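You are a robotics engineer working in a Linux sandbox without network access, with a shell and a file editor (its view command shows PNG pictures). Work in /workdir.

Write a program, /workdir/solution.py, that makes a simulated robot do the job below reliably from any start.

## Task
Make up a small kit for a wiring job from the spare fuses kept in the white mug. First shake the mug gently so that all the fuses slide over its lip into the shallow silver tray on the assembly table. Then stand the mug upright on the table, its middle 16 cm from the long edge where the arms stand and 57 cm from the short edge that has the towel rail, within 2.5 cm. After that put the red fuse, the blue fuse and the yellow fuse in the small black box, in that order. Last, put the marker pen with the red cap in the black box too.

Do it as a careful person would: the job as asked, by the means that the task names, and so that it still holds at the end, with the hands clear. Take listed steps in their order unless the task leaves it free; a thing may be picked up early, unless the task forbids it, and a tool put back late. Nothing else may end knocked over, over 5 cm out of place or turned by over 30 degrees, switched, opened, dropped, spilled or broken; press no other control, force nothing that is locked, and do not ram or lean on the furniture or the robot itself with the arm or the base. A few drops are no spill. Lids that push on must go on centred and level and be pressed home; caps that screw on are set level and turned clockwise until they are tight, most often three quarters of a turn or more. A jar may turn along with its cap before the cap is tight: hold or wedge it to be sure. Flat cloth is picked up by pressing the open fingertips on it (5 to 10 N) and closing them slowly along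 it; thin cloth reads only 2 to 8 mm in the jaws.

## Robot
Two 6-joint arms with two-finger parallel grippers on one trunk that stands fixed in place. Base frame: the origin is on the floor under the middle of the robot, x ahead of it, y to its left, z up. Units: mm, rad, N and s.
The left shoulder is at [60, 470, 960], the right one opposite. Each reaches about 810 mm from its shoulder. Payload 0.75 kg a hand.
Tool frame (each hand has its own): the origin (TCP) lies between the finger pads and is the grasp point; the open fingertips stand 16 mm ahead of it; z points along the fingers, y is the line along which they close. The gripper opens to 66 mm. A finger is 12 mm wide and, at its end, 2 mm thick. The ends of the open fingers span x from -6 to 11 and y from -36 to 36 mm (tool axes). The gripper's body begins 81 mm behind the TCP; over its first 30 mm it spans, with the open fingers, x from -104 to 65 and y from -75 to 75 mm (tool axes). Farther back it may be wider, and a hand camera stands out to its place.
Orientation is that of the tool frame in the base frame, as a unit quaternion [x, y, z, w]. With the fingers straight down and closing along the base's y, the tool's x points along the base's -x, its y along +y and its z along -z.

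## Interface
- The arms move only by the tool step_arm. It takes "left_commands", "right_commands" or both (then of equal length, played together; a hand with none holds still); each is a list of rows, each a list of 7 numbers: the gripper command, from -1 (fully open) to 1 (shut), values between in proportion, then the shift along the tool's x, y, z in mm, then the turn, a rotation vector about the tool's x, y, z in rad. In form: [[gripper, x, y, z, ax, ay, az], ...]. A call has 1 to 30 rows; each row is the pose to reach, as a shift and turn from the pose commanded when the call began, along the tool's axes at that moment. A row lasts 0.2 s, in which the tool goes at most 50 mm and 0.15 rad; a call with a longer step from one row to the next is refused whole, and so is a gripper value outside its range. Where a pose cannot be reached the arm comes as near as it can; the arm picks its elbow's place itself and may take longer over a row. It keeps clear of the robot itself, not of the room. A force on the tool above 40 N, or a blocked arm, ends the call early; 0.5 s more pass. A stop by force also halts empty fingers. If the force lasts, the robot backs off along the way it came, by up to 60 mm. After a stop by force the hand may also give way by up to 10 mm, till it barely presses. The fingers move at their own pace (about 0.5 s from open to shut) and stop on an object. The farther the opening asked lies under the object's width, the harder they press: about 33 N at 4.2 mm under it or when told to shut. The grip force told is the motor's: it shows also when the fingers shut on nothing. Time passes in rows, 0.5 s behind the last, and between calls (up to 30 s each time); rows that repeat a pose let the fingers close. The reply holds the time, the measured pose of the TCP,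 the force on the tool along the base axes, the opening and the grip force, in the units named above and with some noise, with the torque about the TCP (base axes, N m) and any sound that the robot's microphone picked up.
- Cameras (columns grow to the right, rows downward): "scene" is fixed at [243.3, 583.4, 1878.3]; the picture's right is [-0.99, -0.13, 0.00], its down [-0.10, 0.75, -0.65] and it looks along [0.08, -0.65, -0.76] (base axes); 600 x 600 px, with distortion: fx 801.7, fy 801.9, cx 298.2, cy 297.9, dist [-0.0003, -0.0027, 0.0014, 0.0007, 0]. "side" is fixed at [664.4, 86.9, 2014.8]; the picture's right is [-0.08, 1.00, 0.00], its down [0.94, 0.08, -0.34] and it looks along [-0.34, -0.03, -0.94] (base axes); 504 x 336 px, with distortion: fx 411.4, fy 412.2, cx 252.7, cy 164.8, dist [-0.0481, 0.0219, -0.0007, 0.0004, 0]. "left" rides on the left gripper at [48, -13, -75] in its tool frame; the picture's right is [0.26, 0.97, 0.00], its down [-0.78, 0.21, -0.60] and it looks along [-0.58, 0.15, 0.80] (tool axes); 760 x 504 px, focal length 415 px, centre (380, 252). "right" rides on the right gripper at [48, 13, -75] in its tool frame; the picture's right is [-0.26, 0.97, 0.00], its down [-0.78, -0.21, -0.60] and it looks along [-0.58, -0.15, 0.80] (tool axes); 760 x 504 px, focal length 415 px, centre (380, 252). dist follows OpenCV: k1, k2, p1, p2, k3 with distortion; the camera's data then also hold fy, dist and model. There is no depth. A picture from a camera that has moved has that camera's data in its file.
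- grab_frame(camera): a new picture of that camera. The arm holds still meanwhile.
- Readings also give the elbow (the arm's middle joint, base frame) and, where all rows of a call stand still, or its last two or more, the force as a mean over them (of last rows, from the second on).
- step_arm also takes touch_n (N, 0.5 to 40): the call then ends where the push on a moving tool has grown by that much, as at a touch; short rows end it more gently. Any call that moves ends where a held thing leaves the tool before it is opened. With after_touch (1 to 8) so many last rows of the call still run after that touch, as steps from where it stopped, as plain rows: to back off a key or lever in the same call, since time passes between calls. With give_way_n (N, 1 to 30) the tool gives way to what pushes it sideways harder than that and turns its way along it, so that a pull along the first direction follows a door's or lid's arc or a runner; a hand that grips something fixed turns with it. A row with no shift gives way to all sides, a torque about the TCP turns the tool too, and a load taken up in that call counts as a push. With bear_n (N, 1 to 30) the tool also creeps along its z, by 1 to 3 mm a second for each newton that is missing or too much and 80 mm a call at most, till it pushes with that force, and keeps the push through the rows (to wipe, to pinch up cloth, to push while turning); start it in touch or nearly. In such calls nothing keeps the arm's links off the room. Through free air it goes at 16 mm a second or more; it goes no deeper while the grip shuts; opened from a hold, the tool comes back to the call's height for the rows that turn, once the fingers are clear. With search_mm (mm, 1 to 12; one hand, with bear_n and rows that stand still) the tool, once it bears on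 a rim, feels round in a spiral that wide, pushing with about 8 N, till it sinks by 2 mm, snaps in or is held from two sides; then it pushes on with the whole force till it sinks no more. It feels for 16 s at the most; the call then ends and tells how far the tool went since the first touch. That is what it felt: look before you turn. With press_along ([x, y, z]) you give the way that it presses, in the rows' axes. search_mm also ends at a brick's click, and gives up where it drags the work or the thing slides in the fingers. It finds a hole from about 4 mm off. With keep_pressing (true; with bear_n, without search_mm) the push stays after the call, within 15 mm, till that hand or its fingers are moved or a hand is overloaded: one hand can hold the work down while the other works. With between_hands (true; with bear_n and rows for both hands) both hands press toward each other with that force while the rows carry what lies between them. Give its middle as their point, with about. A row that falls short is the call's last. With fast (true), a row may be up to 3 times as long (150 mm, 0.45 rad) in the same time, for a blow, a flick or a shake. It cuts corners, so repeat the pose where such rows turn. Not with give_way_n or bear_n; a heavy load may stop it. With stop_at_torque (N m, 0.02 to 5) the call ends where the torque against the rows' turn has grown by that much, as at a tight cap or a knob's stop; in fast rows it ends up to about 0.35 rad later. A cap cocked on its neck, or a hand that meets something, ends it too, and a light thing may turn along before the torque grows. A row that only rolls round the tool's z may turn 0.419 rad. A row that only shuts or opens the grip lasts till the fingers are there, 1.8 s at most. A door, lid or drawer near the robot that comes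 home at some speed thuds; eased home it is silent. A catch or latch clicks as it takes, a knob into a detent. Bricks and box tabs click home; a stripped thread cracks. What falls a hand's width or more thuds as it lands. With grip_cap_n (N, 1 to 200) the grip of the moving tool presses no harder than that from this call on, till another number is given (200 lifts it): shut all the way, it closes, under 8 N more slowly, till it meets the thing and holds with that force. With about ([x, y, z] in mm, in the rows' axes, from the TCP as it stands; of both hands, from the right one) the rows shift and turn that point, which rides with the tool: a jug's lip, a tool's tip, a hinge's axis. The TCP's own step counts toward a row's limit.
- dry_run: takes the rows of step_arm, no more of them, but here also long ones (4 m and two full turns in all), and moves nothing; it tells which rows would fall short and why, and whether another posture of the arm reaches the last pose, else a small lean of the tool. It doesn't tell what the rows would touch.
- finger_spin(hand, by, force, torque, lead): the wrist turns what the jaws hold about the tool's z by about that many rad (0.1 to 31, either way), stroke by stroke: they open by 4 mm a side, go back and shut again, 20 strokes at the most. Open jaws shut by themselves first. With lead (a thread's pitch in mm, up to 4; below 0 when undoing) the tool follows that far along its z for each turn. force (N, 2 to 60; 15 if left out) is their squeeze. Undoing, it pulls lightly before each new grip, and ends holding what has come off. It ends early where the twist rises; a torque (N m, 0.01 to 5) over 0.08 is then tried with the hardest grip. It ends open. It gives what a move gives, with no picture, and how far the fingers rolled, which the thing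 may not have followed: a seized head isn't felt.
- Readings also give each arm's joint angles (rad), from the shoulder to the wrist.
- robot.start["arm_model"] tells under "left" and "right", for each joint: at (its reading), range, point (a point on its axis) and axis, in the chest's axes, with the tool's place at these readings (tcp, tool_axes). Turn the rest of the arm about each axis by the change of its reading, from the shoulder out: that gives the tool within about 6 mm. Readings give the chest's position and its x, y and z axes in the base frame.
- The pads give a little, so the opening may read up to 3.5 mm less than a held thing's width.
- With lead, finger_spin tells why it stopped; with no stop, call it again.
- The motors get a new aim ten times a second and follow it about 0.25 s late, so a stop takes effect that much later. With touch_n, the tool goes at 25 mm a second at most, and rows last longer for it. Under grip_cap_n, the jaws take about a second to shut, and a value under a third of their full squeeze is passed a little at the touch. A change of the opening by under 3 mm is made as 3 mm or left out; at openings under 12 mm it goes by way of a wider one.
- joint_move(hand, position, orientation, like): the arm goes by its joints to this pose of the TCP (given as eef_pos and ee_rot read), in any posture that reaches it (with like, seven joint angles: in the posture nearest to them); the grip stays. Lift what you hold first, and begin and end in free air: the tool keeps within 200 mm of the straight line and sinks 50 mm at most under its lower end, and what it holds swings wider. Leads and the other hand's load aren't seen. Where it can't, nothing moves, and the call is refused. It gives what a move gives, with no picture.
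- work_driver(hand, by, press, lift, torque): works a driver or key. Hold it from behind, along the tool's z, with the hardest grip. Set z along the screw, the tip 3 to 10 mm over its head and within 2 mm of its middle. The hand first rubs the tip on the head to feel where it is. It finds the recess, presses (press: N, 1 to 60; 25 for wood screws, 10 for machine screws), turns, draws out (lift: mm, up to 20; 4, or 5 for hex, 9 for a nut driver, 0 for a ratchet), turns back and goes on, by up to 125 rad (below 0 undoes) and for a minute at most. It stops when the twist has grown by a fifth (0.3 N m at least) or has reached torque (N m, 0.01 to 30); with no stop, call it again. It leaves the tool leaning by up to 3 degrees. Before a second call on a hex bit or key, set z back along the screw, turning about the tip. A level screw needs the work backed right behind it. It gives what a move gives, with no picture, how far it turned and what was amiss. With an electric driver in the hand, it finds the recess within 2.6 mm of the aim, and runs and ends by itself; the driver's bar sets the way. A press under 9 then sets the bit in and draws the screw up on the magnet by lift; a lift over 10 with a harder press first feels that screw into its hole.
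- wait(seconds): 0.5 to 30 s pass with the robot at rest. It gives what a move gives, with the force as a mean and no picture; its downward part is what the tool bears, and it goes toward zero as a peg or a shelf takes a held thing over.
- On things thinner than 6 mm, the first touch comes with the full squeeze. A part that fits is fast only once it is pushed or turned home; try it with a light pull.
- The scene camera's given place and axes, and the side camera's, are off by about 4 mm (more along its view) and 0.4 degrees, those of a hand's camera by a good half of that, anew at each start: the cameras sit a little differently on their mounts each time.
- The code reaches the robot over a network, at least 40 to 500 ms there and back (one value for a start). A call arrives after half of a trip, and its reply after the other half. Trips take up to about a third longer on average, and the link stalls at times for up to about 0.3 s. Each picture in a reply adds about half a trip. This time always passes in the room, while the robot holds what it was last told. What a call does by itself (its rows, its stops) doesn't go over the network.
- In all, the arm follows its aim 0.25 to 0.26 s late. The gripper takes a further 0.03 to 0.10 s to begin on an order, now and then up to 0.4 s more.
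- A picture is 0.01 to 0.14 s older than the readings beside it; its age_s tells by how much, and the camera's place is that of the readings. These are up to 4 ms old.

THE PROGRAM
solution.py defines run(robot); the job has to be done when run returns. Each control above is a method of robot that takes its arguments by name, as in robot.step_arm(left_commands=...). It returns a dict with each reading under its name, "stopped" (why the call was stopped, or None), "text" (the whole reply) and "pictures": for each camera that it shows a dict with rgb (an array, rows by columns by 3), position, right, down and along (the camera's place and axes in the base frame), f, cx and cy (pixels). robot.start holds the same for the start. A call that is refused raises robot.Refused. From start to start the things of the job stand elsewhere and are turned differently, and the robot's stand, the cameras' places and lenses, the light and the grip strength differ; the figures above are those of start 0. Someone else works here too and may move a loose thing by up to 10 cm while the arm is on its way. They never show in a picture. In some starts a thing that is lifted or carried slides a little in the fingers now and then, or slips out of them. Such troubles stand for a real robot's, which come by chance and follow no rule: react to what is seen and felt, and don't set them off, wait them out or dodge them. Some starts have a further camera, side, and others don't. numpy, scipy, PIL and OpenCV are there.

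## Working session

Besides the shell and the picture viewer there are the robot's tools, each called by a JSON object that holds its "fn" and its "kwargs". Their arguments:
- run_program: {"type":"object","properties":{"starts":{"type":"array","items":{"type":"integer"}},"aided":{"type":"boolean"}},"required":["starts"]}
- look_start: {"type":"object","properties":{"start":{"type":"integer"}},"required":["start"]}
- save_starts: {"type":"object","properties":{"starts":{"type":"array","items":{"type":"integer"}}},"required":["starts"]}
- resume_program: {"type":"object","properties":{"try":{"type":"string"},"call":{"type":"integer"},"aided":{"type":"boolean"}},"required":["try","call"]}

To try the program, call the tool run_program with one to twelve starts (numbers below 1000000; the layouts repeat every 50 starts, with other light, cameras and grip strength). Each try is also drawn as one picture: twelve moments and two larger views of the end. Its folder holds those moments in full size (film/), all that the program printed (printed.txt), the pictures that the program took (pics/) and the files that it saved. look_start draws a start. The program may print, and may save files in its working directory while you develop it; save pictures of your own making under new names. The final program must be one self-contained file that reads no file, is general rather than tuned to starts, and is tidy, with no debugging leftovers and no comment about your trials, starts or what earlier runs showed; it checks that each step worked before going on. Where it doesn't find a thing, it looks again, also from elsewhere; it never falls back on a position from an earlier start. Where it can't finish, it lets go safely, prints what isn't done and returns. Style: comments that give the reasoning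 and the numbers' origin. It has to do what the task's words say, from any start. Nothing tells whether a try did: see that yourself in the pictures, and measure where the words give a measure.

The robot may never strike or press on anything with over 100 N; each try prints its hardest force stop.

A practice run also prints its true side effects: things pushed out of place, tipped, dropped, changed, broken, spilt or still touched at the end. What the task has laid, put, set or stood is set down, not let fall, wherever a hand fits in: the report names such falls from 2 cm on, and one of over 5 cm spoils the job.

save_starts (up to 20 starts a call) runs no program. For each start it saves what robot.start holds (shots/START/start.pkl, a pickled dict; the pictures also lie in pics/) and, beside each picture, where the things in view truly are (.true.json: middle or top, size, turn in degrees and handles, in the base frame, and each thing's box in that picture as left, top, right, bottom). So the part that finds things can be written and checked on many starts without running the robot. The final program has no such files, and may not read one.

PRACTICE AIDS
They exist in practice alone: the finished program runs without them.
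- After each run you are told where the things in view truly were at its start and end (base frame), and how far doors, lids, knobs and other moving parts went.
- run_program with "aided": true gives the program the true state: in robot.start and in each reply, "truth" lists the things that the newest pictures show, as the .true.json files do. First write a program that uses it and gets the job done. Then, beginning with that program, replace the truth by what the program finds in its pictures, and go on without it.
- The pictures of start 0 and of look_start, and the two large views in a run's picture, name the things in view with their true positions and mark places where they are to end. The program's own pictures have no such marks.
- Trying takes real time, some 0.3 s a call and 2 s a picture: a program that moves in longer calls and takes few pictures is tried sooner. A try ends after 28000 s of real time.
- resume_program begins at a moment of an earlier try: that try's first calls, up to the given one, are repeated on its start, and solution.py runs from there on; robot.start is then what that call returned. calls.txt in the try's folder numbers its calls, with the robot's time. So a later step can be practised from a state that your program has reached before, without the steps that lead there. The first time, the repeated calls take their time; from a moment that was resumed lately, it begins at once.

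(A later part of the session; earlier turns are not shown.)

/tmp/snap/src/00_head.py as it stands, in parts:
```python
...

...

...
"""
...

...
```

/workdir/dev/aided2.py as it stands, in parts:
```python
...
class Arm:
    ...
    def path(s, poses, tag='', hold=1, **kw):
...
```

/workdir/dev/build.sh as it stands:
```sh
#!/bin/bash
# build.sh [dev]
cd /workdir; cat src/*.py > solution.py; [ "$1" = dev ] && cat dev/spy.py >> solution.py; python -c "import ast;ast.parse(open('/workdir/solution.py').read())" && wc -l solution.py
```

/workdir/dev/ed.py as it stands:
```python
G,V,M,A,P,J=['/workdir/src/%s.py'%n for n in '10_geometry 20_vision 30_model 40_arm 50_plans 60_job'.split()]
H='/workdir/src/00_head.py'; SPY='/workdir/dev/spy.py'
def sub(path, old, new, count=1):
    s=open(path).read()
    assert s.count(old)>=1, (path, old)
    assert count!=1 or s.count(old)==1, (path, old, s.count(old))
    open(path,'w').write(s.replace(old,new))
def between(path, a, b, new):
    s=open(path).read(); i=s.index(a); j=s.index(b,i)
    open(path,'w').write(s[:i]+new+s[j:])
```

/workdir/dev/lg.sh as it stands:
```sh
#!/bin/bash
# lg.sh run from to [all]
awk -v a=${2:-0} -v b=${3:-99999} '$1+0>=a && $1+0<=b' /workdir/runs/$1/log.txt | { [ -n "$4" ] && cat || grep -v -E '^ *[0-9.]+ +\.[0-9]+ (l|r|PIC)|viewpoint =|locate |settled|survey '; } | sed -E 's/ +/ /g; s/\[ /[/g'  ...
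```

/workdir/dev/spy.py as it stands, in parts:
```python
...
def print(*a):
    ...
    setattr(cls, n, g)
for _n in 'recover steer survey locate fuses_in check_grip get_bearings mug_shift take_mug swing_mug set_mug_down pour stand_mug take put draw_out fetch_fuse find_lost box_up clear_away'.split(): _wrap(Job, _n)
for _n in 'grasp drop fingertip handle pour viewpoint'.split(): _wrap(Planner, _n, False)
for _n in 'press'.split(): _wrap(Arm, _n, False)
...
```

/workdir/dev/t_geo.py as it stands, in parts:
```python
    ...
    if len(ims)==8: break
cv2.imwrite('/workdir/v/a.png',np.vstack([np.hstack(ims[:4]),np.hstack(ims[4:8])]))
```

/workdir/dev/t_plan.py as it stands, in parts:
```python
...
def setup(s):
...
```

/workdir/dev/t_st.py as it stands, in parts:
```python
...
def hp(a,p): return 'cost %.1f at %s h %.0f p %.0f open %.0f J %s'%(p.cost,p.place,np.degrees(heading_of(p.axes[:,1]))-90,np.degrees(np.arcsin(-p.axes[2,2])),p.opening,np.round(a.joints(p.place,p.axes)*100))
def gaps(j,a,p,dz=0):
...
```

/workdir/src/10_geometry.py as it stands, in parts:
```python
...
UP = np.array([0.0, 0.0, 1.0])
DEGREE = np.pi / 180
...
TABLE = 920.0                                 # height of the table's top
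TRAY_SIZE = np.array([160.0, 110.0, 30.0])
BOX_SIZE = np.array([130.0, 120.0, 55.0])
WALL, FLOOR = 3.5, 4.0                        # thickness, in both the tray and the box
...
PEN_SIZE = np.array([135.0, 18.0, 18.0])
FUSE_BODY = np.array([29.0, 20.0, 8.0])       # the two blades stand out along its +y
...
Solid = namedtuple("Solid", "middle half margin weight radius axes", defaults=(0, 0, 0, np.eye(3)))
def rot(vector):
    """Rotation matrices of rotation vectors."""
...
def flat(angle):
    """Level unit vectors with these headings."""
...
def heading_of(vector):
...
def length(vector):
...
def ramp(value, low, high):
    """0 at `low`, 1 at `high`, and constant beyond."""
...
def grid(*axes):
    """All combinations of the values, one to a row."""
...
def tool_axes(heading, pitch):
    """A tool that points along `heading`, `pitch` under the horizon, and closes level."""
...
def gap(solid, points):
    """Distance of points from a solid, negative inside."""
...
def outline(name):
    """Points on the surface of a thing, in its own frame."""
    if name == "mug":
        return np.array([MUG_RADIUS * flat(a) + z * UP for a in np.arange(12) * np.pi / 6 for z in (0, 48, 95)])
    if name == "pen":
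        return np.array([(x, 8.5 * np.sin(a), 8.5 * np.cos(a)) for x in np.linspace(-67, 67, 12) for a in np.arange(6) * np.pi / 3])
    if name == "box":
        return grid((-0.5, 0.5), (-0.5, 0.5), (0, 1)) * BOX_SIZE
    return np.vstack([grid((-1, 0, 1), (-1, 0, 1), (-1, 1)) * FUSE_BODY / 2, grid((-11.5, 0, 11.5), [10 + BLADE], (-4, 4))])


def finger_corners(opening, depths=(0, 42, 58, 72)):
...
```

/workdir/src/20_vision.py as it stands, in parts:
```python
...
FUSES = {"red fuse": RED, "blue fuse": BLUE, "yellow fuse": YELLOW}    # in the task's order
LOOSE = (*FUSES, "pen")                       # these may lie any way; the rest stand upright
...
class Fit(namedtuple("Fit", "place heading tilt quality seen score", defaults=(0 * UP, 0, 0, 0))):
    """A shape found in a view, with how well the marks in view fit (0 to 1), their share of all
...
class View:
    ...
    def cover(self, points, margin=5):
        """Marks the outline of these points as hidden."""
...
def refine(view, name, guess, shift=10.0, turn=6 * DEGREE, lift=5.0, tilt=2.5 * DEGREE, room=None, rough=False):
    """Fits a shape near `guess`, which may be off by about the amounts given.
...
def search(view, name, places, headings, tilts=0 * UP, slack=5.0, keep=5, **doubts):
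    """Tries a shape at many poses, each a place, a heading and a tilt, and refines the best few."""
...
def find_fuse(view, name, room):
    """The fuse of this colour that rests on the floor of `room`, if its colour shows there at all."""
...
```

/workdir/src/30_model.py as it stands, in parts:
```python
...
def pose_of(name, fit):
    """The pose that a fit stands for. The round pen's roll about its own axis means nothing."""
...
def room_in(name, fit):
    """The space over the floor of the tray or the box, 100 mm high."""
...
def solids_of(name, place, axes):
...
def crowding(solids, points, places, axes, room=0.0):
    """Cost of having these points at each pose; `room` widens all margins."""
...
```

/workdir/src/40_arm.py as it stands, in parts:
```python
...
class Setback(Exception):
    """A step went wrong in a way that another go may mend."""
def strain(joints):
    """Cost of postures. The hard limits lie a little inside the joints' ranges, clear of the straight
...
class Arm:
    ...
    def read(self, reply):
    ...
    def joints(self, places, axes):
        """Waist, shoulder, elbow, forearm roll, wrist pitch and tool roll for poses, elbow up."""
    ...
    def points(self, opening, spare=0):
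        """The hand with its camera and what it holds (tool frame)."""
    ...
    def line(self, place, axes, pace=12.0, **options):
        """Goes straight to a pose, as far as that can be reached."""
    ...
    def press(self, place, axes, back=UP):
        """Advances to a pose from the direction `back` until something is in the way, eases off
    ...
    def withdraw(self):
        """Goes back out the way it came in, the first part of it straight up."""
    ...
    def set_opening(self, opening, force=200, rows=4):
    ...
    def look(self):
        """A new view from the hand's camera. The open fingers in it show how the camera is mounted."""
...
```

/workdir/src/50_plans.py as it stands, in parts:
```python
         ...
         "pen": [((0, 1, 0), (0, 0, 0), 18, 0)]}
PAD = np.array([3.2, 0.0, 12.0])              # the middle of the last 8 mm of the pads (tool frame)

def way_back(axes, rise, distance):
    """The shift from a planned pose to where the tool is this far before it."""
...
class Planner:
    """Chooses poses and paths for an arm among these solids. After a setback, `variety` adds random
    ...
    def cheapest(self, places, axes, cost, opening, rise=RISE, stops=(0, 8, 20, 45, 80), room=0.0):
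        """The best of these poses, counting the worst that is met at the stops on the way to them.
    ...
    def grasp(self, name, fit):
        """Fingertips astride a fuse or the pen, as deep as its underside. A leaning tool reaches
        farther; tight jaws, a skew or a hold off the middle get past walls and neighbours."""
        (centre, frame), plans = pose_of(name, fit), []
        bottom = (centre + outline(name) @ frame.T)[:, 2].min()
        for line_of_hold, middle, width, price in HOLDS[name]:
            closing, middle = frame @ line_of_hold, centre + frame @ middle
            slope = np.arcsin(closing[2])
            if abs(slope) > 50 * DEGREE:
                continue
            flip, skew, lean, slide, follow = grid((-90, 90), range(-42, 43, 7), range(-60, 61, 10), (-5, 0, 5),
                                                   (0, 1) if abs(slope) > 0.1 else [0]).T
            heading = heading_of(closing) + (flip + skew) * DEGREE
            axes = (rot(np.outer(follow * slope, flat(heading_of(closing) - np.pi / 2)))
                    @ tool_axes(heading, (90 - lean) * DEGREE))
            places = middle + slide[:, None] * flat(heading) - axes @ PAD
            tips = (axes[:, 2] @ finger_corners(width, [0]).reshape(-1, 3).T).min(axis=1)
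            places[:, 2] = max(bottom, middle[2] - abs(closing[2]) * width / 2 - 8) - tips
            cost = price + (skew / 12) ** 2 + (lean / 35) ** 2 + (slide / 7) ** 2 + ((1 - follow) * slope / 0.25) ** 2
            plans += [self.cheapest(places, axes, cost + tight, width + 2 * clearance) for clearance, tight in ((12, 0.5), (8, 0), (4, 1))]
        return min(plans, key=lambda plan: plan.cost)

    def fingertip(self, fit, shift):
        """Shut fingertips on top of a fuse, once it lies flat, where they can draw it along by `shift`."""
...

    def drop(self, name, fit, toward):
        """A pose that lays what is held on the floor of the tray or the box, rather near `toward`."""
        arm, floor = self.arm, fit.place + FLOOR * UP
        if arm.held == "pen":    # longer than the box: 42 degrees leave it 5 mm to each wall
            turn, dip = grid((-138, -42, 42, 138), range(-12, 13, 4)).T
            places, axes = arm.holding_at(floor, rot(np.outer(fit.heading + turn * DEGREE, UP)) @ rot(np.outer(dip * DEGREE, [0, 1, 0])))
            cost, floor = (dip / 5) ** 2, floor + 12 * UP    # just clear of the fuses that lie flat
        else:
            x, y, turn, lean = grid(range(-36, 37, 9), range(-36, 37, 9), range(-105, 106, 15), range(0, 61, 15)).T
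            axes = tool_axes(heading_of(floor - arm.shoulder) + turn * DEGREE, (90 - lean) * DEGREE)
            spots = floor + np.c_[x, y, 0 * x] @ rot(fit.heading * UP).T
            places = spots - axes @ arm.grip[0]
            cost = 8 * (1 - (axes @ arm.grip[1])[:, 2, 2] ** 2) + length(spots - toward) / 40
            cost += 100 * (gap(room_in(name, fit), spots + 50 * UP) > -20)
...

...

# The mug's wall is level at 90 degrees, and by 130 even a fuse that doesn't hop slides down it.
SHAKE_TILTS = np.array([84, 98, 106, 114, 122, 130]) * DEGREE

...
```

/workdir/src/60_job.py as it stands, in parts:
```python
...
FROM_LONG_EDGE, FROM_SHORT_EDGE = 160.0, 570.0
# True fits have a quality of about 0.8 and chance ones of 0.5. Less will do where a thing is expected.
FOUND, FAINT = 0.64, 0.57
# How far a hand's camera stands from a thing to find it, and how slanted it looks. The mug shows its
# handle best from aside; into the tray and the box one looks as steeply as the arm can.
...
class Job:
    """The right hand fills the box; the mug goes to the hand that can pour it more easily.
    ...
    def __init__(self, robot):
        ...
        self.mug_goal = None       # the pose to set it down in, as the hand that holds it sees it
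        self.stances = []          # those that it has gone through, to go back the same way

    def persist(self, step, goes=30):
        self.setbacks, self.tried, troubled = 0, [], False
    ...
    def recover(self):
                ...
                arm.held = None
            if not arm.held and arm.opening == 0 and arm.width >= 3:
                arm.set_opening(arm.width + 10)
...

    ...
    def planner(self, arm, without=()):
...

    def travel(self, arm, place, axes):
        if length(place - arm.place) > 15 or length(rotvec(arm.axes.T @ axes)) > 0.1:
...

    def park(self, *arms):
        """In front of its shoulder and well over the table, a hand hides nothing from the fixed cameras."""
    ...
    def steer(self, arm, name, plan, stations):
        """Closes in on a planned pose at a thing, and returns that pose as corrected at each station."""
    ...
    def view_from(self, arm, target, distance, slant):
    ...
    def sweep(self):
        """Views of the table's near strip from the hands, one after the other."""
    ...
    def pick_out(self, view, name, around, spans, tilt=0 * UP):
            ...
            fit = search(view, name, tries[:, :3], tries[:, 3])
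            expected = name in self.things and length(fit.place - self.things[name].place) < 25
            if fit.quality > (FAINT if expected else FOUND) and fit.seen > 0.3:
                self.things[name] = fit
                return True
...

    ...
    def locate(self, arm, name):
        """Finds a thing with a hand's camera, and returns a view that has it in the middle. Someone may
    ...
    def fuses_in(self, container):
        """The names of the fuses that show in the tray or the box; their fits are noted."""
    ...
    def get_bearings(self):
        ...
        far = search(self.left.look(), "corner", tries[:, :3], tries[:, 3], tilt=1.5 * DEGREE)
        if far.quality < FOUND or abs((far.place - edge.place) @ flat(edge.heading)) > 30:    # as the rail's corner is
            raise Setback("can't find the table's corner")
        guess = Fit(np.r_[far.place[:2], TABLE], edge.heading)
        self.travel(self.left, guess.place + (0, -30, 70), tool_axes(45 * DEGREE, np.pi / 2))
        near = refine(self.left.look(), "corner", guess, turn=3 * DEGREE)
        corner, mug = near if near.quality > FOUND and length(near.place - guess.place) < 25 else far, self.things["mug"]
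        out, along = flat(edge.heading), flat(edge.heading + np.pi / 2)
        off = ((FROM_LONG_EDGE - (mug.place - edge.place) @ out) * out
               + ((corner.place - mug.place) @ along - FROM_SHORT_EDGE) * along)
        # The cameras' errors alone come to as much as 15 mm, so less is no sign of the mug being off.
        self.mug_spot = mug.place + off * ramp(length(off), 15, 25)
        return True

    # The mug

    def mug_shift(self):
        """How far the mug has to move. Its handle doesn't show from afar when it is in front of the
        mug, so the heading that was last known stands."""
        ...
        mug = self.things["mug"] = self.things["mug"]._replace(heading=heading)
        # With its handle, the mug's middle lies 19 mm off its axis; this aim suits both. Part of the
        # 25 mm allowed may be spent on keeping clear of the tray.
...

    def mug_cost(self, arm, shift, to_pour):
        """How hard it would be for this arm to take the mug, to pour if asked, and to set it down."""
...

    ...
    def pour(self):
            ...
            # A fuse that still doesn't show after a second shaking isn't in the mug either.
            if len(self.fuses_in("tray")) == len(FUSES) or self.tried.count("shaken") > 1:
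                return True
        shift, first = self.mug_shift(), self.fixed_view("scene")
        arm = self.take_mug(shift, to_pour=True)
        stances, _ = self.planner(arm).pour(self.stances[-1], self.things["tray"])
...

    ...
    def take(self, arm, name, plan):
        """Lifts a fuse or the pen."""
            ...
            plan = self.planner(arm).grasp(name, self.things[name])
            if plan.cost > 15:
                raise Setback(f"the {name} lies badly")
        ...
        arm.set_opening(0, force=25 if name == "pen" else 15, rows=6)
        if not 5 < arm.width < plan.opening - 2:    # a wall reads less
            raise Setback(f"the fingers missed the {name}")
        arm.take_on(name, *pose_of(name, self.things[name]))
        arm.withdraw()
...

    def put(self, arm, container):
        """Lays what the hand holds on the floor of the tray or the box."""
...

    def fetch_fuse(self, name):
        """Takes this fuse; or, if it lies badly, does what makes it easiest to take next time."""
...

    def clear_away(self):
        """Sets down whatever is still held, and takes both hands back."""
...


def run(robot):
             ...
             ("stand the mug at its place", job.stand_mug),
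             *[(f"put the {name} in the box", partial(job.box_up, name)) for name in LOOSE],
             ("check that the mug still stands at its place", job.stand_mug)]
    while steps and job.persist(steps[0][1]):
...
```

```bash
cd /workdir; python - <<'E'
import glob,re,collections
W=[]
for f in sorted(glob.glob('/workdir/runs/01[5-9]*/log.txt')+glob.glob('/workdir/runs/02*/log.txt')):
    L=open(f).read().split('\n'); cur=None
    for i,l in enumerate(L):
        m=re.search(r' (take|put|draw_out|take_mug) (\w+)? ?(\w+)?',l)
        if m: cur=m.group(1)=='take' and m.group(3)!='pen'
        if cur and 'press =' in l and 'Setback' not in L[i+1]:
            w=re.search(r' w ([\d.]+)',L[i+1]); 
            if w: W.append((float(w.group(1)),f.split('/')[3],l.split()[0]))
print(sorted(collections.Counter(round(w[0]) for w in W).items()))
print([w for w in W if 1<w[0]<27 or w[0]>32.5])
E
```

```text
[(0, 8), (1, 1), (4, 1), (7, 14), (11, 1), (12, 1), (15, 1), (18, 2), (28, 58), (29, 10), (30, 2), (31, 37), (32, 4), (33, 2), (36, 1), (39, 1), (40, 1), (41, 1), (45, 4), (48, 2)]
[(17.7, '015_start4', '1274.1'), (15.2, '017_start17', '704.0'), (44.8, '017_start34', '219.1'), (40.0, '017_start34', '455.5'), (48.0, '017_start34', '889.4'), (7.0, '017_start4', '508.5'), (44.9, '017_start5', '260.4'), (44.9, '017_start5', '342.3'), (45.2, '017_start7', '184.8'), (48.0, '017_start8', '213.0'), (32.6, '018_start17', '470.6'), (7.0, '018_start17', '698.0'), (7.0, '018_start19', '861.8'), (36.0, '018_start34', '777.0'), (7.1, '018_start38', '454.7'), (7.2, '018_start47', '213.7'), (18.5, '018_start8', '453.5'), (7.0, '019_start1', '409.5'), (7.0, '019_start13', '252.1'), (38.6, '019_start13', '362.0'), (7.0, '019_start19', '181.5'), (3.8, '019_start34', '1813.5'), (7.2, '019_start47',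 '319.9'), (7.2, '019_start9', '239.3'), (41.0, '024_start34', '1365.2'), (7.0, '026_start18', '308.8'), (7.0, '026_start21', '346.5'), (33.2, '026_start24', '288.6'), (11.6, '026_start24', '488.5'), (7.0, '026_start26', '163.4'), (11.4, '026_start40', '559.6'), (7.0, '026_start84', '2377.4')]
```

```bash
cd /workdir; cp -r src src_bak5; cat > /tmp/e1.py <<'E'
import sys; sys.path.insert(0,'/workdir/dev')
from ed import *
# outlines
sub(G,'''    if name == "box":
        return grid((-0.5, 0.5), (-0.5, 0.5), (0, 1)) * BOX_SIZE
''','''    if name == "box":
        return grid((-0.5, 0.5), (-0.5, 0.5), (0, 1)) * BOX_SIZE
    if name == "tray":    # a level cut through it
        return grid(np.linspace(-0.5, 0.5, 11), np.linspace(-0.5, 0.5, 8), [0.4]) * TRAY_SIZE
''')
# grasp: nothing else between the jaws
sub(P,'''        (centre, frame), plans = pose_of(name, fit), []
''','''        (centre, frame), plans = pose_of(name, fit), []
        approach = Planner(self.arm, self.solids + solids_of(name, centre, frame), self.variety)
''')
sub(P,'''            plans += [self.cheapest(places, axes, cost + tight, width + 2 * clearance) for clearance, tight in ((12, 0.5), (8, 0), (4, 1))]
''','''            jaws = grid((-2.5, 9), np.linspace(-1, 1, 11) * (width / 2 + 4), (8, 14))
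            cost += np.maximum(crowding(self.solids, jaws, places, axes) - 5, 0)    # what else lies between would come along
            plans += [approach.cheapest(places, axes, cost + tight, width + 2 * clearance)
                      for clearance, tight in ((12, 0.5), (8, 0), (4, 1))]
''')
sub(P,'''    def drop(self, name, fit, toward):''','''    def wall(self, tray, shift):
        """Fingertips astride a wall of the tray, where they can slide it by `shift`."""
        quarter, share, flip, lean = grid(range(0, 360, 90), np.linspace(-0.7, 0.7, 8), (-90, 90), range(0, 51, 10)).T
        rim = (flat(quarter * DEGREE) + share[:, None] * flat((quarter + 90) * DEGREE)) * (TRAY_SIZE - WALL) / 2
        axes = tool_axes(tray.heading + (quarter + flip) * DEGREE, (90 - lean) * DEGREE)
        places = tray.place + rim @ rot(tray.heading * UP).T + (TRAY_SIZE[2] - 12) * UP - axes @ PAD
        cost = (lean / 35) ** 2 + share ** 2 + strain(self.arm.joints(places + shift, axes))
        return places, axes, cost

    def drop(self, name, fit, toward):''')
E
python /tmp/e1.py; grep -n "grasp(" src/*.py
```

```text
src/50_plans.py:68:    def grasp(self, name, fit):
src/60_job.py:339:            plan = self.planner(arm).grasp(name, self.things[name])
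src/60_job.py:399:            plan = planner.grasp(name, fit)
src/60_job.py:407:                    plan, after = planner.grasp(other, self.things[other]), self.planner(self.right, [other]).grasp(name, fit)
src/60_job.py:450:        self.take(self.right, name, self.planner(self.right).grasp(name, self.things[name]))
```

```bash
cd /workdir; cat > /tmp/e2.py <<'E'
import sys; sys.path.insert(0,'/workdir/dev')
from ed import *
sub(P,'''    def wall(self, tray, shift):
        """Fingertips astride a wall of the tray, where they can slide it by `shift`."""''','''    def wall(self, tray, shift, staying):
        """Fingertips astride a wall of the tray, where they can slide it by `shift` among the `staying` solids."""''')
sub(P,'''        return places, axes, cost
''','''        return self.cheapest(places, axes, cost + crowding(staying, self.arm.points(28), places + shift, axes, 5), 28, rise=30)
''')
sub(J,'''        self.stances = []          # those that it has gone through, to go back the same way
''','''        self.stances = []          # those that it has gone through, to go back the same way
        self.tray_spot = 0 * UP    # where the tray belongs, once it is filled
''')
sub(J,"arm.opening == 0 and arm.width >= 3:","arm.opening == 0 and arm.width > 2:")
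sub(J,'''    def travel(self, arm, place, axes):''','''    def grasp(self, arm, name, without=()):
        return self.planner(arm, [name, *without]).grasp(name, self.things[name])

    def travel(self, arm, place, axes):''')
sub(J,'''            expected = name in self.things and length(fit.place - self.things[name].place) < 25
            if fit.quality > (FAINT if expected else FOUND) and fit.seen > 0.3:
''','''            moved = fit.place - self.things[name].place if name in self.things else np.inf * UP[2:]
            if fit.quality > (FAINT if length(moved) < 25 else FOUND) and fit.seen > 0.3:
                if name == "tray" and 45 < length(moved) < np.inf:    # it belongs where someone else has left it
                    self.tray_spot = self.tray_spot + moved
''')
between(J,'''        if far.quality < FOUND or abs((far.place''','''    # The mug
''','''        guess = Fit(np.r_[far.place[:2], TABLE], edge.heading)
        if far.quality < FOUND or abs((far.place - edge.place) @ flat(edge.heading)) > 30:    # as the rail's corner is
            raise Setback("can't find the table's corner")
        self.travel(self.left, guess.place + (0, -30, 70), tool_axes(45 * DEGREE, np.pi / 2))
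        corner, mug = refine(self.left.look(), "corner", guess, 15, 3 * DEGREE), self.things["mug"]
        if corner.quality < FOUND:
            raise Setback("the table's corner doesn't show from near")
        out, along = flat(edge.heading), flat(edge.heading + np.pi / 2)
        off = ((FROM_LONG_EDGE - (mug.place - edge.place) @ out) * out
               + ((corner.place - mug.place) @ along - FROM_SHORT_EDGE) * along)
        # The two cameras' errors alone come to as much as 24 mm, so less is no sign of the mug being off.
        self.mug_spot = mug.place + off * ramp(length(off), 24, 34)
        return True

''')
between(J,'''        # With its handle, the mug's middle lies''','''    def mug_cost''','''        # Part of the 25 mm allowed may be spent on keeping clear of the tray.
        offsets = grid(range(-12, 13, 3), range(-12, 13, 3), [0])
        tray = solids_of("tray", *pose_of("tray", self.things["tray"]))
        cost = crowding(tray, outline("mug"), self.mug_spot + offsets, np.eye(3), room=12) + (length(offsets) / 8) ** 2
        return self.mug_spot + offsets[cost.argmin()] - mug.place

''')
sub(J,'''self.tried.count("shaken") > 1:
                return True
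''','''self.tried.count("shaken") > 1:
                self.tray_spot = self.things["tray"].place
                return True
''')
sub(J,"plan = self.planner(arm).grasp(name, self.things[name])","plan = self.grasp(arm, name)")
sub(J,"self.take(self.right, name, self.planner(self.right).grasp(name, self.things[name]))","self.take(self.right, name, self.grasp(self.right, name))")
sub(J,'''        if not 5 < arm.width < plan.opening - 2:    # a wall reads less
            raise Setback(f"the fingers missed the {name}")
''','''        # The pads give by up to 3.5 mm. With a wall or a second fuse in them, the width is none of the thing's own.
        if not any(-3.6 < arm.width - width < 2 for width in WIDTHS[name]) or arm.width > plan.opening - 2:
            raise Setback(f"the fingers didn't close on the {name} alone")
''')
sub(P,'''PAD = np''','''WIDTHS = {**dict.fromkeys(FUSES, (29, 32, 8)), "pen": (17,)}
PAD = np''')
between(J,'''    def fetch_fuse''','''    def clear_away''','''    def slide_tray(self, wanted):
        """Slides the tray by its wall, as nearly by `wanted` as the things round it and the table's edge
        allow. Tells whether that gained anything."""
        arm, tray, edge = self.right, self.things["tray"], self.things["edge"]
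        staying, shifts = self.planner(arm, ["tray", *FUSES]).solids, grid(range(-100, 101, 5), range(-100, 101, 5), [0])
        cost = length(shifts - wanted) / 10 + 100 * ((tray.place + shifts - edge.place) @ flat(edge.heading) < 100)
        for share in (0.5, 1):
            cost += crowding(staying, outline("tray"), tray.place + share * shifts, rot(tray.heading * UP), room=12)
        shift = shifts[cost.argmin()]
        plan = self.planner(arm).wall(tray, shift, staying)
        if length(wanted - shift) > length(wanted) - 15 or plan.cost > RISKY:
            return False
        place, axes = self.steer(arm, "tray", plan, (70, 30))
        if arm.press(place, axes) > 8:
            raise Setback("a finger landed on the tray's rim")
        arm.set_opening(0, force=15, rows=6)
        if not 2 < arm.width < 6:
            raise Setback("the fingers missed the tray's wall")
        arm.line(arm.place + shift, arm.axes, 5)
        arm.way_out = arm.place + way_back(axes, plan.rise, 70), axes, plan.rise
        self.things["tray"] = tray._replace(place=tray.place + shift)
        arm.set_opening(plan.opening)
        arm.withdraw()
        return True

    def put_tray_back(self):
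        self.locate(self.right, "tray")
        off = self.tray_spot - self.things["tray"].place
        if length(off) > 25:
            self.slide_tray(off)
        return length(off) <= 25

    def fetch_fuse(self, name):
        """Takes this fuse; or, if it lies badly, does what makes it easiest to take next time."""
        lying = self.fuses_in("tray")
        if name not in lying:
            top = max(lying, key=lambda other: self.things[other].place[2], default=None)
            if top and self.things[top].place[2] > self.things["tray"].place[2] + FLOOR + FUSE_BODY[2]:
                name = top    # it may lie under that one
            else:
                self.find_lost(name)
        fit, ways = self.things[name], []
        covered = [other for other in lying if 3 < (self.things[other].place - fit.place)[2]
                   and length((self.things[other].place - fit.place)[:2]) < 25]
        nearer = (self.right.shoulder - fit.place) * (1, 1, 0)
        for arm, detour in ((self.right, 0), (self.left, 6)):
            plan = self.grasp(arm, name)
            ways.append((plan.cost + detour + 10 * len(covered), "take", arm, name, plan))
            if name not in lying or (ways[0][0] < 6 and not self.tried):
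                continue
            # Beyond 660 mm the hand has to lean so far that the walls are in its way.
            if arm is self.right and length(nearer) > 660 and self.slide_tray(100 * nearer / length(nearer)):
                return
            for other in set(lying) - {name}:
                if length(self.things[other].place - fit.place) < 60:
                    plan = self.grasp(arm, other)
                    ways.append((plan.cost + self.grasp(self.right, name, [other]).cost + detour + 4, "take", arm, other, plan))
            shift = 30 * flat(heading_of(self.things["tray"].place - fit.place))
            plan = self.planner(arm, [name]).fingertip(fit, shift)
            ways.append((plan.cost + detour + 9, "draw", arm, name, plan, shift))
        ways = [way for way in ways if way[4].cost < 2 * RISKY]
        if not ways:
            raise Setback(f"there is no safe way to get at the {name}")
        _, action, arm, *details = way = min(ways, key=lambda way: way[0] + 4 * self.tried.count(way[1:4]))
        self.tried.append(way[1:4])
        if arm is self.left:
            self.park(self.right)
        (self.take if action == "take" else self.draw_out)(arm, *details)

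    def find_lost(self, name):
        """Looks for a fuse on the table: first where it was last known, then all along. Other things
        there have its colour too, so only a good fit counts."""
        edge, last = self.things["edge"], self.things.get(name, self.things["tray"])
        strip = Solid(edge.place + 130 * flat(edge.heading) + 50 * UP, (130, 1000, 50), axes=edge.axes)
        for view in chain([self.view_from(self.right, last.place, 300, 20 * DEGREE)], self.sweep()):
            for other in ("pen", "box"):
                place, axes = pose_of(other, self.things[other])
                view.cover(place + outline(other) @ axes.T, 12)
            fit = find_fuse(view, name, strip)
            if fit and fit.quality > SURE:
                self.things[name] = fit
                return
        raise Setback(f"can't find the {name}")

    def box_up(self, name):
        """Puts a fuse or the pen in the box, or checks that it is there."""
        for arm in self.arms:
            if arm.held:
                self.put(arm, "box" if arm is self.right and arm.held == name else "tray")
                return False
        self.park(self.left)
        boxed = self.fuses_in("box")
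        if name in boxed:
            if self.tried:
                return True
            self.tried.append("again")    # it came along with an earlier one, so it goes in once more, in its turn
        elif name in FUSES:
            self.fetch_fuse(name)
            return False
        else:
            self.locate(self.right, name)
            box, (place, axes) = self.things["box"], pose_of(name, self.things[name])
            ends = place + np.outer((-1, 1), axes[:, 0]) * PEN_SIZE[0] / 2
            # With an end on the rim, the pen would be 9 mm higher than that.
            if gap(room_in("box", box), ends).max() < 6 and ends[:, 2].max() < box.place[2] + BOX_SIZE[2] + 2:
                return True
        self.take(self.right, name, self.grasp(self.right, name))
        return False

''')
sub(J,'''             *[(f"put the {name} in the box", partial(job.box_up, name)) for name in LOOSE],
''','''             *[(f"put the {name} in the box", partial(job.box_up, name)) for name in FUSES],
             ("leave the tray at its place", job.put_tray_back),
             ("put the pen in the box", partial(job.box_up, "pen")),
''')
sub(J,"FOUND, FAINT = 0.64, 0.57\n","SURE, FOUND, FAINT = 0.76, 0.64, 0.57\nRISKY = 15.0    # the cost of a plan that all but touches something\n")
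sub(J,"plan.cost > 15:","plan.cost > RISKY:")
sub(SPY,"find_lost box_up","find_lost slide_tray put_tray_back box_up")
sub(SPY,"'grasp drop","'grasp wall drop")
E
python /tmp/e2.py; dev/build.sh dev; cat dev/t_job2.py
```

```text
1578 solution.py
from t_plan import *
for s in range(50):
    L,Rr,th=setup(s); j=Job(L.robot); j.things=th
    for a in j.arms: a.place,a.axes=np.r_[300,a.shoulder[1],TABLE+240],tool_axes(0,np.pi/2); a.at=a.joints(a.place,a.axes)
    c=[j.mug_cost(a,np.array([5.,0,0]),True) for a in j.arms]; a=j.right
    p=j.planner(a).grasp('pen',th['pen']); put(a,p); a.width=16; a.take_on('pen',*pose_of('pen',th['pen'])); q=j.planner(a).drop('box',th['box'],th['box'].place)
    print('%2d pour %s %4.1f pen %4.1f drop %4.1f'%(s,'LR'[np.argmin(c)],min(c),p.cost,q.cost),flush=True)
```

```bash
cd /workdir; cat > /tmp/e3.py <<'E'
import sys; sys.path.insert(0,'/workdir/dev')
from ed import *
between(J,'''            moved = fit.place - self.things[name].place if name''','''                self.things[name] = fit
                return True
        return False

    def survey''','''            moved = fit.place - self.things.get(name, fit).place
            if fit.quality > (FAINT if name in self.things and length(moved) < 25 else FOUND) and fit.seen > 0.3:
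                if name == "tray" and length(moved) > 45:    # it belongs where someone else has left it
                    self.tray_spot = self.tray_spot + moved
''')
sub(J,'''        fit, ways = self.things[name], []
''','''        self.park(self.left)
        fit, ways = self.things[name], []
''')
E
python /tmp/e3.py; dev/build.sh dev; cd dev; cat t_plan.py | head -30; cat > t_slide.py <<'E'
from t_plan import *
from t_st import hp
class Done(Exception): pass
for s in range(50):
    L,Rr,th=setup(s); j=Job(L.robot); j.things=th
    for a in j.arms: a.place,a.axes=np.r_[300,a.shoulder[1],TABLE+240],tool_axes(0,np.pi/2); a.at=a.joints(a.place,a.axes)
    n=(j.right.shoulder-th['tray'].place)*(1,1,0); d=length(n)
    if d<610: continue
    w=Planner.wall; got={}
    def wall(self,tray,shift,staying): got['p']=w(self,tray,shift,staying); got['s']=shift; raise Done
    Planner.wall=wall
    try: j.slide_tray(100*n/d)
    except Done: pass
    Planner.wall=w
    print(s,'%.0f -> %.0f'%(d,length(n-got['s'])),got['s'],hp(j.right,got['p']),flush=True)
E
export OMP_NUM_THREADS=1 OPENBLAS_NUM_THREADS=1; python t_slide.py
```

```text
1579 solution.py
from lib import *
class R: pass
def setup(s):
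    r=R(); r.start=pickle.load(open(f'/workdir/shots/{s}/start.pkl','rb')); T=load(s); c=true_corner(T)
    th={n:true_fit(T,n) for n in('mug','tray','box','pen')}; th['edge']=Fit(np.array([c[0],0,920.]),0.)
    return Arm(r,'left'),Arm(r,'right'),th
def sol(th,wo=()): return [x for n,f in th.items() if n not in wo for x in solids_of(n,*pose_of(n,f))]
def put(a,p): a.place,a.axes=p.place,p.axes; a.at=a.joints(p.place,p.axes)
def hp(p): z=p.axes[:,2]; return '%.1f h%4.0f p%3.0f'%(p.cost,np.degrees(heading_of(z)),np.degrees(np.arcsin(-z[2])))
def slant(a,p): return np.degrees(np.arccos(-(p.axes@(np.array([0,-.2,.98])@a.eye_axes))[2]))
if __name__=='__main__':
  for s in eval(sys.argv[1]):
    t0=time.time(); L,Rr,th=setup(s); o='%2d'%s
    for a,n,d,sl in((L,'mug',260,43),(Rr,'tray',350,45),(Rr,'tray',260,10),(Rr,'box',260,0),(Rr,'pen',250,20)):
        p=Planner(a,sol(th)).viewpoint(th[n].place,d,sl*DEGREE); o+=' %s %.1f/%2.0f'%(n[0],p.cost,slant(a,p))
    p=Planner(L,sol(th,['mug'])).handle(th['mug']); o+=' | handle '+hp(p); put(L,p); L.width=10
    m=th['mug']; D=rot(np.cross(UP,-flat(m.heading))*12*DEGREE); L.take_on('mug',p.place+D@(m.place-p.place),D@m.axes)
    st,c=Planner(L,sol(th,['mug'])).pour(upright_stance(m.place,m.heading),th['tray']); o+=' | pour %.1f way %4.0f spin %3.0f rel %3.0f'%(c,*np.degrees(st[0,2:4]),np.degrees(wrap(st[0,2]-th['tray'].heading,np.pi)))
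    p=Planner(Rr,sol(th)).grasp('pen',th['pen']); o+=' | pen '+hp(p); put(Rr,p); Rr.width=16; Rr.take_on('pen',*pose_of('pen',th['pen']))
    p=Planner(Rr,sol(th,['pen'])).drop('box',th['box'],th['box'].place); o+=' drop '+hp(p)
    print(o,'%.1fs'%(time.time()-t0),flush=True)
8 611 -> 531 [-60. -55.   0.] cost 0.4 at [372.2   5.6 950.4] h 73 p 70 open 28 J [ 95.  74.  98.  12. 108. -36.]
11 654 -> 633 [-15. -15.   0.] cost 0.8 at [378.6  47.  950. ] h 82 p 60 open 28 J [ 94.  81.  92.  29.  96. -60.]
14 618 -> 540 [-30. -75.   0.] cost 0.7 at [443.2 -39.8 950. ] h 18 p 60 open 28 J [ 95.  71. 109. -37.  94.  79.]
15 610 -> 533 [-30. -75.   0.] cost 0.5 at [366.1  12.3 950.4] h 87 p 70 open 28 J [ 94.  78.  92.  21. 115. -64.]
17 675 -> 628 [-15. -55.   0.] cost 3.9 at [480.2  -5.1 950. ] h 85 p 60 open 28 J [ 73.  96.  65.  38. 116. -85.]
23 619 -> 520 [-55. -85.   0.] cost 0.7 at [499.8 -86.3 950.4] h 49 p 70 open 28 J [ 70.  79.  90.   6. 111. -17.]
27 667 -> 610 [-50. -35.   0.] cost 1.0 at [406.6  27.6 950. ] h 79 p 60 open 28 J [ 88.  81.  93.  29.  96. -61.]
28 638 -> 574 [-30. -60.   0.] cost 0.7 at [523.  -92.1 950. ] h 18 p 60 open 28 J [ 76.  76. 100. -27.  91.  56.]
30 623 -> 570 [-35. -40.   0.] cost 3.5 at [414.4 -52.8 950.4] h 84 p 80 open 28 J [ 83.  80.  85.  11. 135. -65.]
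34 707 -> 672 [ -5. -45.   0.] cost 21.2 at [586.  -53.9 949.2] h 14 p 50 open 28 J [ 76. 100.  65. -42.  91.  68.]
38 670 -> 585 [-65. -55.   0.] cost 3.7 at [482.2 -24.6 950. ] h -269 p 60 open 28 J [  68.   94.   69.   43.  120. -100.]
40 672 -> 591 [-55. -60.   0.] cost 1.4 at [420.1  49.7 949.2] h 87 p 50 open 28 J [ 84.  86.  90.  55.  88. -93.]
41 621 -> 548 [-30. -75.   0.] cost 0.5 at [ 479.9 -109.2  950.4] h -3 p 70 open 28 J [ 80.  75.  97. -28. 120.  93.]
```

```bash
cd /workdir/dev; cat > t_top.py <<'E'
from t_plan import *
import cv2
def top(th,sc=1.0,extra=()):
    im=np.full((int(760*sc),int(480*sc),3),255,np.uint8)
    px=lambda p:np.int32(np.c_[(p[...,0]-250),(400-p[...,1])]*sc)
    for n,f in th.items():
        if n=='edge': cv2.line(im,*map(tuple,px(np.array([[f.place[0],400],[f.place[0],-400]]))),(0,0,0)); continue
        p,R=pose_of(n,f); P=p+outline(n)@R.T
        cv2.polylines(im,[cv2.convexHull(px(P))],True,(0,0,200) if n=='pen' else (90,90,90),1)
    for r in(660,700): cv2.circle(im,tuple(px(np.array([[60,-470]]))[0]),int(r*sc),(0,200,0))
    return im
if __name__=='__main__':
    ims=[]
    for s in (34,11,17,27):
        L,Rr,th=setup(s); im=top(th,0.7); cv2.putText(im,str(s),(5,20),0,0.7,(0,0,0)); ims.append(im)
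    cv2.imwrite('/workdir/v/a.png',np.hstack(ims))
E
python t_top.py; cat > /tmp/t.py <<'E'
import sys; sys.path.insert(0,'/workdir/dev')
from t_plan import *
from t_st import hp,gaps
L,Rr,th=setup(34); j=Job(L.robot); j.things=th
for a in j.arms: a.place,a.axes=np.r_[300,a.shoulder[1],TABLE+240],tool_axes(0,np.pi/2); a.at=a.joints(a.place,a.axes)
a=j.right; st=j.planner(a,['tray']).solids
for sh in ([0,0,0],[-5,-45,0],[-15,-50,0],[-20,-60,0]):
    p=j.planner(a).wall(th['tray'],np.array(sh,float),st); print(sh,hp(a,p)); gaps(j,a,p); print('  after'); gaps(j,a,p._replace(place=p.place+sh))
E
python /tmp/t.py
```

```text
[0, 0, 0] cost 2.4 at [565.3 -59.1 949.2] h 14 p 50 open 28 J [ 78.  91.  81. -46.  85.  74.]
     tray 7.7 [  8.9 -14.   16. ]
     box 8.2 [ 33. -75. -72.]
  after
     tray 7.7 [  8.9 -14.   16. ]
     box 8.2 [ 33. -75. -72.]
[-5, -45, 0] cost 21.2 at [586.  -53.9 949.2] h 14 p 50 open 28 J [ 76. 100.  65. -42.  91.  68.]
     tray 7.7 [  8.9 -14.   16. ]
     box 8.2 [ 33. -75. -72.]
  after
     tray 9.5 [ 17.7  30.7 -26. ]
     box -3.4 [ 17.7 -30.7 -26. ]
[-15, -50, 0] cost 23.5 at [586.  -53.9 949.2] h 14 p 50 open 28 J [ 76. 100.  65. -42.  91.  68.]
     tray 7.7 [  8.9 -14.   16. ]
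     box 8.2 [ 33. -75. -72.]
  after
     tray 11.2 [ 17.7  30.7 -26. ]
     box -2.0 [ 15.4 -26.7 -15. ]
[-20, -60, 0] cost 36.9 at [557.  -61.1 950. ] h 14 p 60 open 28 J [ 77.  99.  60. -28. 110.  59.]
     tray 5.3 [ 15.4  15.2 -15. ]
  after
     box -3.8 [ -4.4 -18.9   6. ]
```

View /workdir/v/a.png

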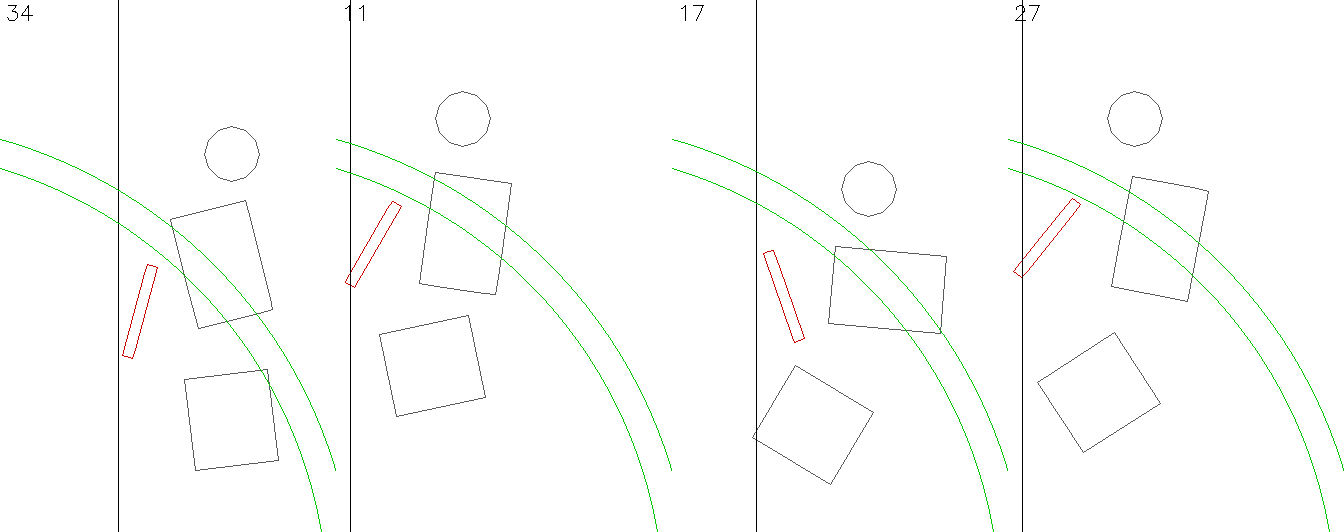

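```bash
cd /workdir/dev; grep -m3 -n "swing_mug" ../runs/026_start84/log.txt | cut -c1-120; cat > t_land.py <<'E'
import glob,re,numpy as np,sys
np.set_printoptions(precision=0,suppress=True,linewidth=150)
rows=[]
for f in sorted(sum([glob.glob('/workdir/runs/%s*/log.txt'%p) for p in sys.argv[1:]],[])):
    t=open(f).read(); st=re.findall(r'swing_mug (\w+) \[(.*?)\] 4',t)
    m=re.search(r'TRUE fuses (\[.*\])',t)
    if len(st)<5 or not m: continue
    S=np.array([s[1].split() for s in st[:5]],float); F=eval(m.group(1))
    tr=re.findall(r'search tray \[(.*?)\] h (-?\d+).*?ERR \[(.*?)\]',t[:m.start()])[-1]; c=(np.array(tr[0].split(),float)-np.array(tr[2].split(),float))[:2]; h=np.radians(float(tr[1]))
    lip=(S[0,:2]+S[1,:2])/2; way=S[0,2]; u=np.array([np.cos(way),np.sin(way)]); v=np.array([-u[1],u[0]])
    P=np.array([x[0][:2] for x in F])-c
    print(f.split('/')[3],st[0][0][0],'way %4.0f rel %3.0f'%(np.degrees(way),np.degrees((way-h+np.pi/2)%np.pi-np.pi/2)),'lip',np.array([(lip-c)@u,(lip-c)@v]),'along',P@u,'side',P@v,'tilt',[x[2] for x in F],'far',np.linalg.norm(P+c-[60,-470],axis=1).max().round())
    rows+=list(np.c_[P@u,P@v])
R=np.array(rows); print(R.mean(axis=0),R.std(axis=0))
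E
python t_land.py 019 026
```

```text
63:  53.7    swing_mug left [619.9 180.6   0.1   0.    0. ] 12
69:  56.9   swing_mug left [540.6   4.1   0.8   0.    1.5] 12
74:  62.4   swing_mug left [547.2 -23.1   0.8   0.    1.7] 4
019_start0 r way  -52 rel  42 lip [-40.  -4.] along [ 53.  -4. -34.] side [-9. 19. -9.] tilt [180, 180, 180] far 610.0
019_start1 r way  -52 rel  33 lip [-32.   2.] along [ 24. -24.  13.] side [ -8.  61. -43.] tilt [0, 0, 90] far 605.0
019_start11 l way   34 rel -45 lip [-32.   6.] along [-11.  15. -15.] side [-18.  45. -33.] tilt [90, 0, 180] far 685.0
019_start12 l way   11 rel -87 lip [-37.   5.] along [-39.  24. -15.] side [ 9. 17. -6.] tilt [90, 180, 0] far 602.0
019_start13 l way   34 rel -61 lip [-35.  10.] along [  3. -13.   5.] side [ 9. 37. 57.] tilt [0, 90, 90] far 599.0
019_start14 l way   46 rel -58 lip [-39.  -2.] along [-11.  -2.  23.] side [-59. -34. -14.] tilt [17, 0, 20] far 639.0
019_start19 r way  -23 rel  76 lip [-34.  -6.] along [37. -1. 27.] side [ 5. -9. -0.] tilt [90, 18, 0] far 601.0
019_start34 l way   46 rel -63 lip [-27.   0.] along [46.  2. -2.] side [ 22. -33. -66.] tilt [0, 17, 180] far 712.0
019_start38 l way   46 rel -48 lip [-30.   0.] along [-28.  27.  21.] side [-44.   4. -20.] tilt [180, 0, 17] far 697.0
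019_start47 r way  -17 rel -20 lip [-30.  -6.] along [ 48. -15.   8.] side [ 22. -34.  37.] tilt [0, 0, 90] far 596.0
019_start6 l way   34 rel -61 lip [-29.   6.] along [ 15.  44. -18.] side [25. 34. -3.] tilt [15, 0, 180] far 614.0
019_start9 l way   40 rel -58 lip [-38.  -2.] along [ 45.   6. -29.] side [ -8. -53. -16.] tilt [90, 90, 180] far 593.0
026_start15 l way   40 rel  44 lip [-32.  -1.] along [-15. -22. -29.] side [-7. -9. 29.] tilt [180, 180, 180] far 594.0
026_start16 l way   34 rel -57 lip [-36.  -9.] along [-20. -16. -23.] side [ 20. -20. -58.] tilt [0, 15, 180] far 566.0
026_start18 r way  -34 rel  39 lip [-29.  -1.] along [-18. -34.  15.] side [ 8. 57.  3.] tilt [90, 90, 0] far 626.0
026_start21 l way   29 rel -63 lip [-25.  -6.] along [ 35. -15.   3.] side [ 10.  13. -55.] tilt [0, 180, 90] far 591.0
026_start22 l way   40 rel -26 lip [-35.   7.] along [-15. -39. -41.] side [-35. -30.   9.] tilt [163, 180, 180] far 576.0
026_start23 l way   34 rel -16 lip [-32.  -5.] along [  9.  46. -16.] side [-15.  12.  -9.] tilt [161, 180, 0] far 666.0
026_start24 l way   46 rel -50 lip [-31.  -1.] along [-32.   0. -31.] side [-31.  49.  25.] tilt [180, 180, 90] far 526.0
026_start25 r way  -34 rel -47 lip [-33.  -4.] along [24. -2. 39.] side [-10. -43.  -9.] tilt [0, 180, 0] far 586.0
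026_start26 l way   17 rel -54 lip [-35.  -2.] along [26. 43.  5.] side [31. 10. -3.] tilt [90, 0, 0] far 624.0
026_start27 l way   57 rel -25 lip [-36.   4.] along [-30.  -3.  -5.] side [-18. -27.  31.] tilt [16, 180, 180] far 667.0
026_start40 l way   57 rel -30 lip [-31.   1.] along [-45. -16. -60.] side [-37.  -2.   4.] tilt [180, 0, 180] far 656.0
026_start84 l way   46 rel -63 lip [-39.  -5.] along [ 32. -13.  27.] side [ 2. 14. 47.] tilt [180, 0, 0] far 738.0
[-0. -2.] [26. 30.]
```

```bash
cd /workdir; W=150 dev/lg.sh 026_start84 740 795 all | grep -v -E "PIC|viewpoint|locate|None" | cut -c1-140 | tail -22
```

```text
 773.9 .292 r 2 [554.5 56.5 957.7] F [6. 6. 8.] w 40.0 0.0 J [82 104 37] 
 775.6 .293 r 5 [554.1 56.4 957. ] F [-8. -18. 9.] w 40.0 0.1 J [83 103 38] 
 777.0 .294 r 4 [555. 56.5 956.5] F [2. -5. 12.] w 40.0 0.0 J [83 103 39] 
 778.1 .295 r 2 [555.4 56.5 956.3] F [1. -5. 13.] w 40.0 0.0 J [83 103 39] 
 780.0 .296 r 6 [555.8 56.2 956.1] F [-1. -2. 7.] w 40.0 0.0 J [83 103 38] 
 780.0 press = 19.8 | off [4.4 -2.5 19.6]
 780.0 PRINT Setback: a finger landed beside the red fuse on something else
 780.0 recover 
 781.4 .297 l 4 [299.2 468. 1158.3] F [0. -0. 0.] w 39.8 0.1 J [-34 159 190] 
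 782.9 .298 r 4 [555.9 56.2 956. ] F [-1. -2. 7.] w 40.0 0.0 J [83 103 38] 
 785.5 .299 r 10 [553.2 57.8 963.6] F [2. 1. -8.] w 40.0 0.1 J [82 102 39] 
 788.0 .300 r 9 [504.8 29.6 971.8] F [12. 17. -7.] w 40.0 0.1 J [62 135 40] 
 788.0 box_up red fuse
 788.0 fuses_in box
 791.7 .301 r 15 [492.7 -215.3 1067.9] F [-13. -8. -8.] w 40.0 0.2 J [36 107 149] 
 793.4 .302 r 4 [492.4 -215.2 1067.6] F [-17. -9. -9.] w 66.0 0.1 J [36 107 149] 
 793.4 MOVED pen [451.0, -43.0, 929.0] 75.0 -> [456.0, -39.0, 928.0] 80.0 54
 793.4 #106 search box [579. -185.2 916.1] h 102 tilt [-0.8 -5.2] q 0.92 seen 0.73 ERR [-2. 14.8 -3.4] yaw 5.5 ttilt 0 0.6s
 793.4 fuses_in = 
 793.4 TRUE fuses [([587.0, 42.0, 928.0], -144.0, 180), ([549.0, 16.0, 928.0], 53.0, 0), ([549.0, 67.0, 928.0], 3.0, 0)]
 793.4 fetch_fuse red fuse
 793.4 fuses_in tray
```

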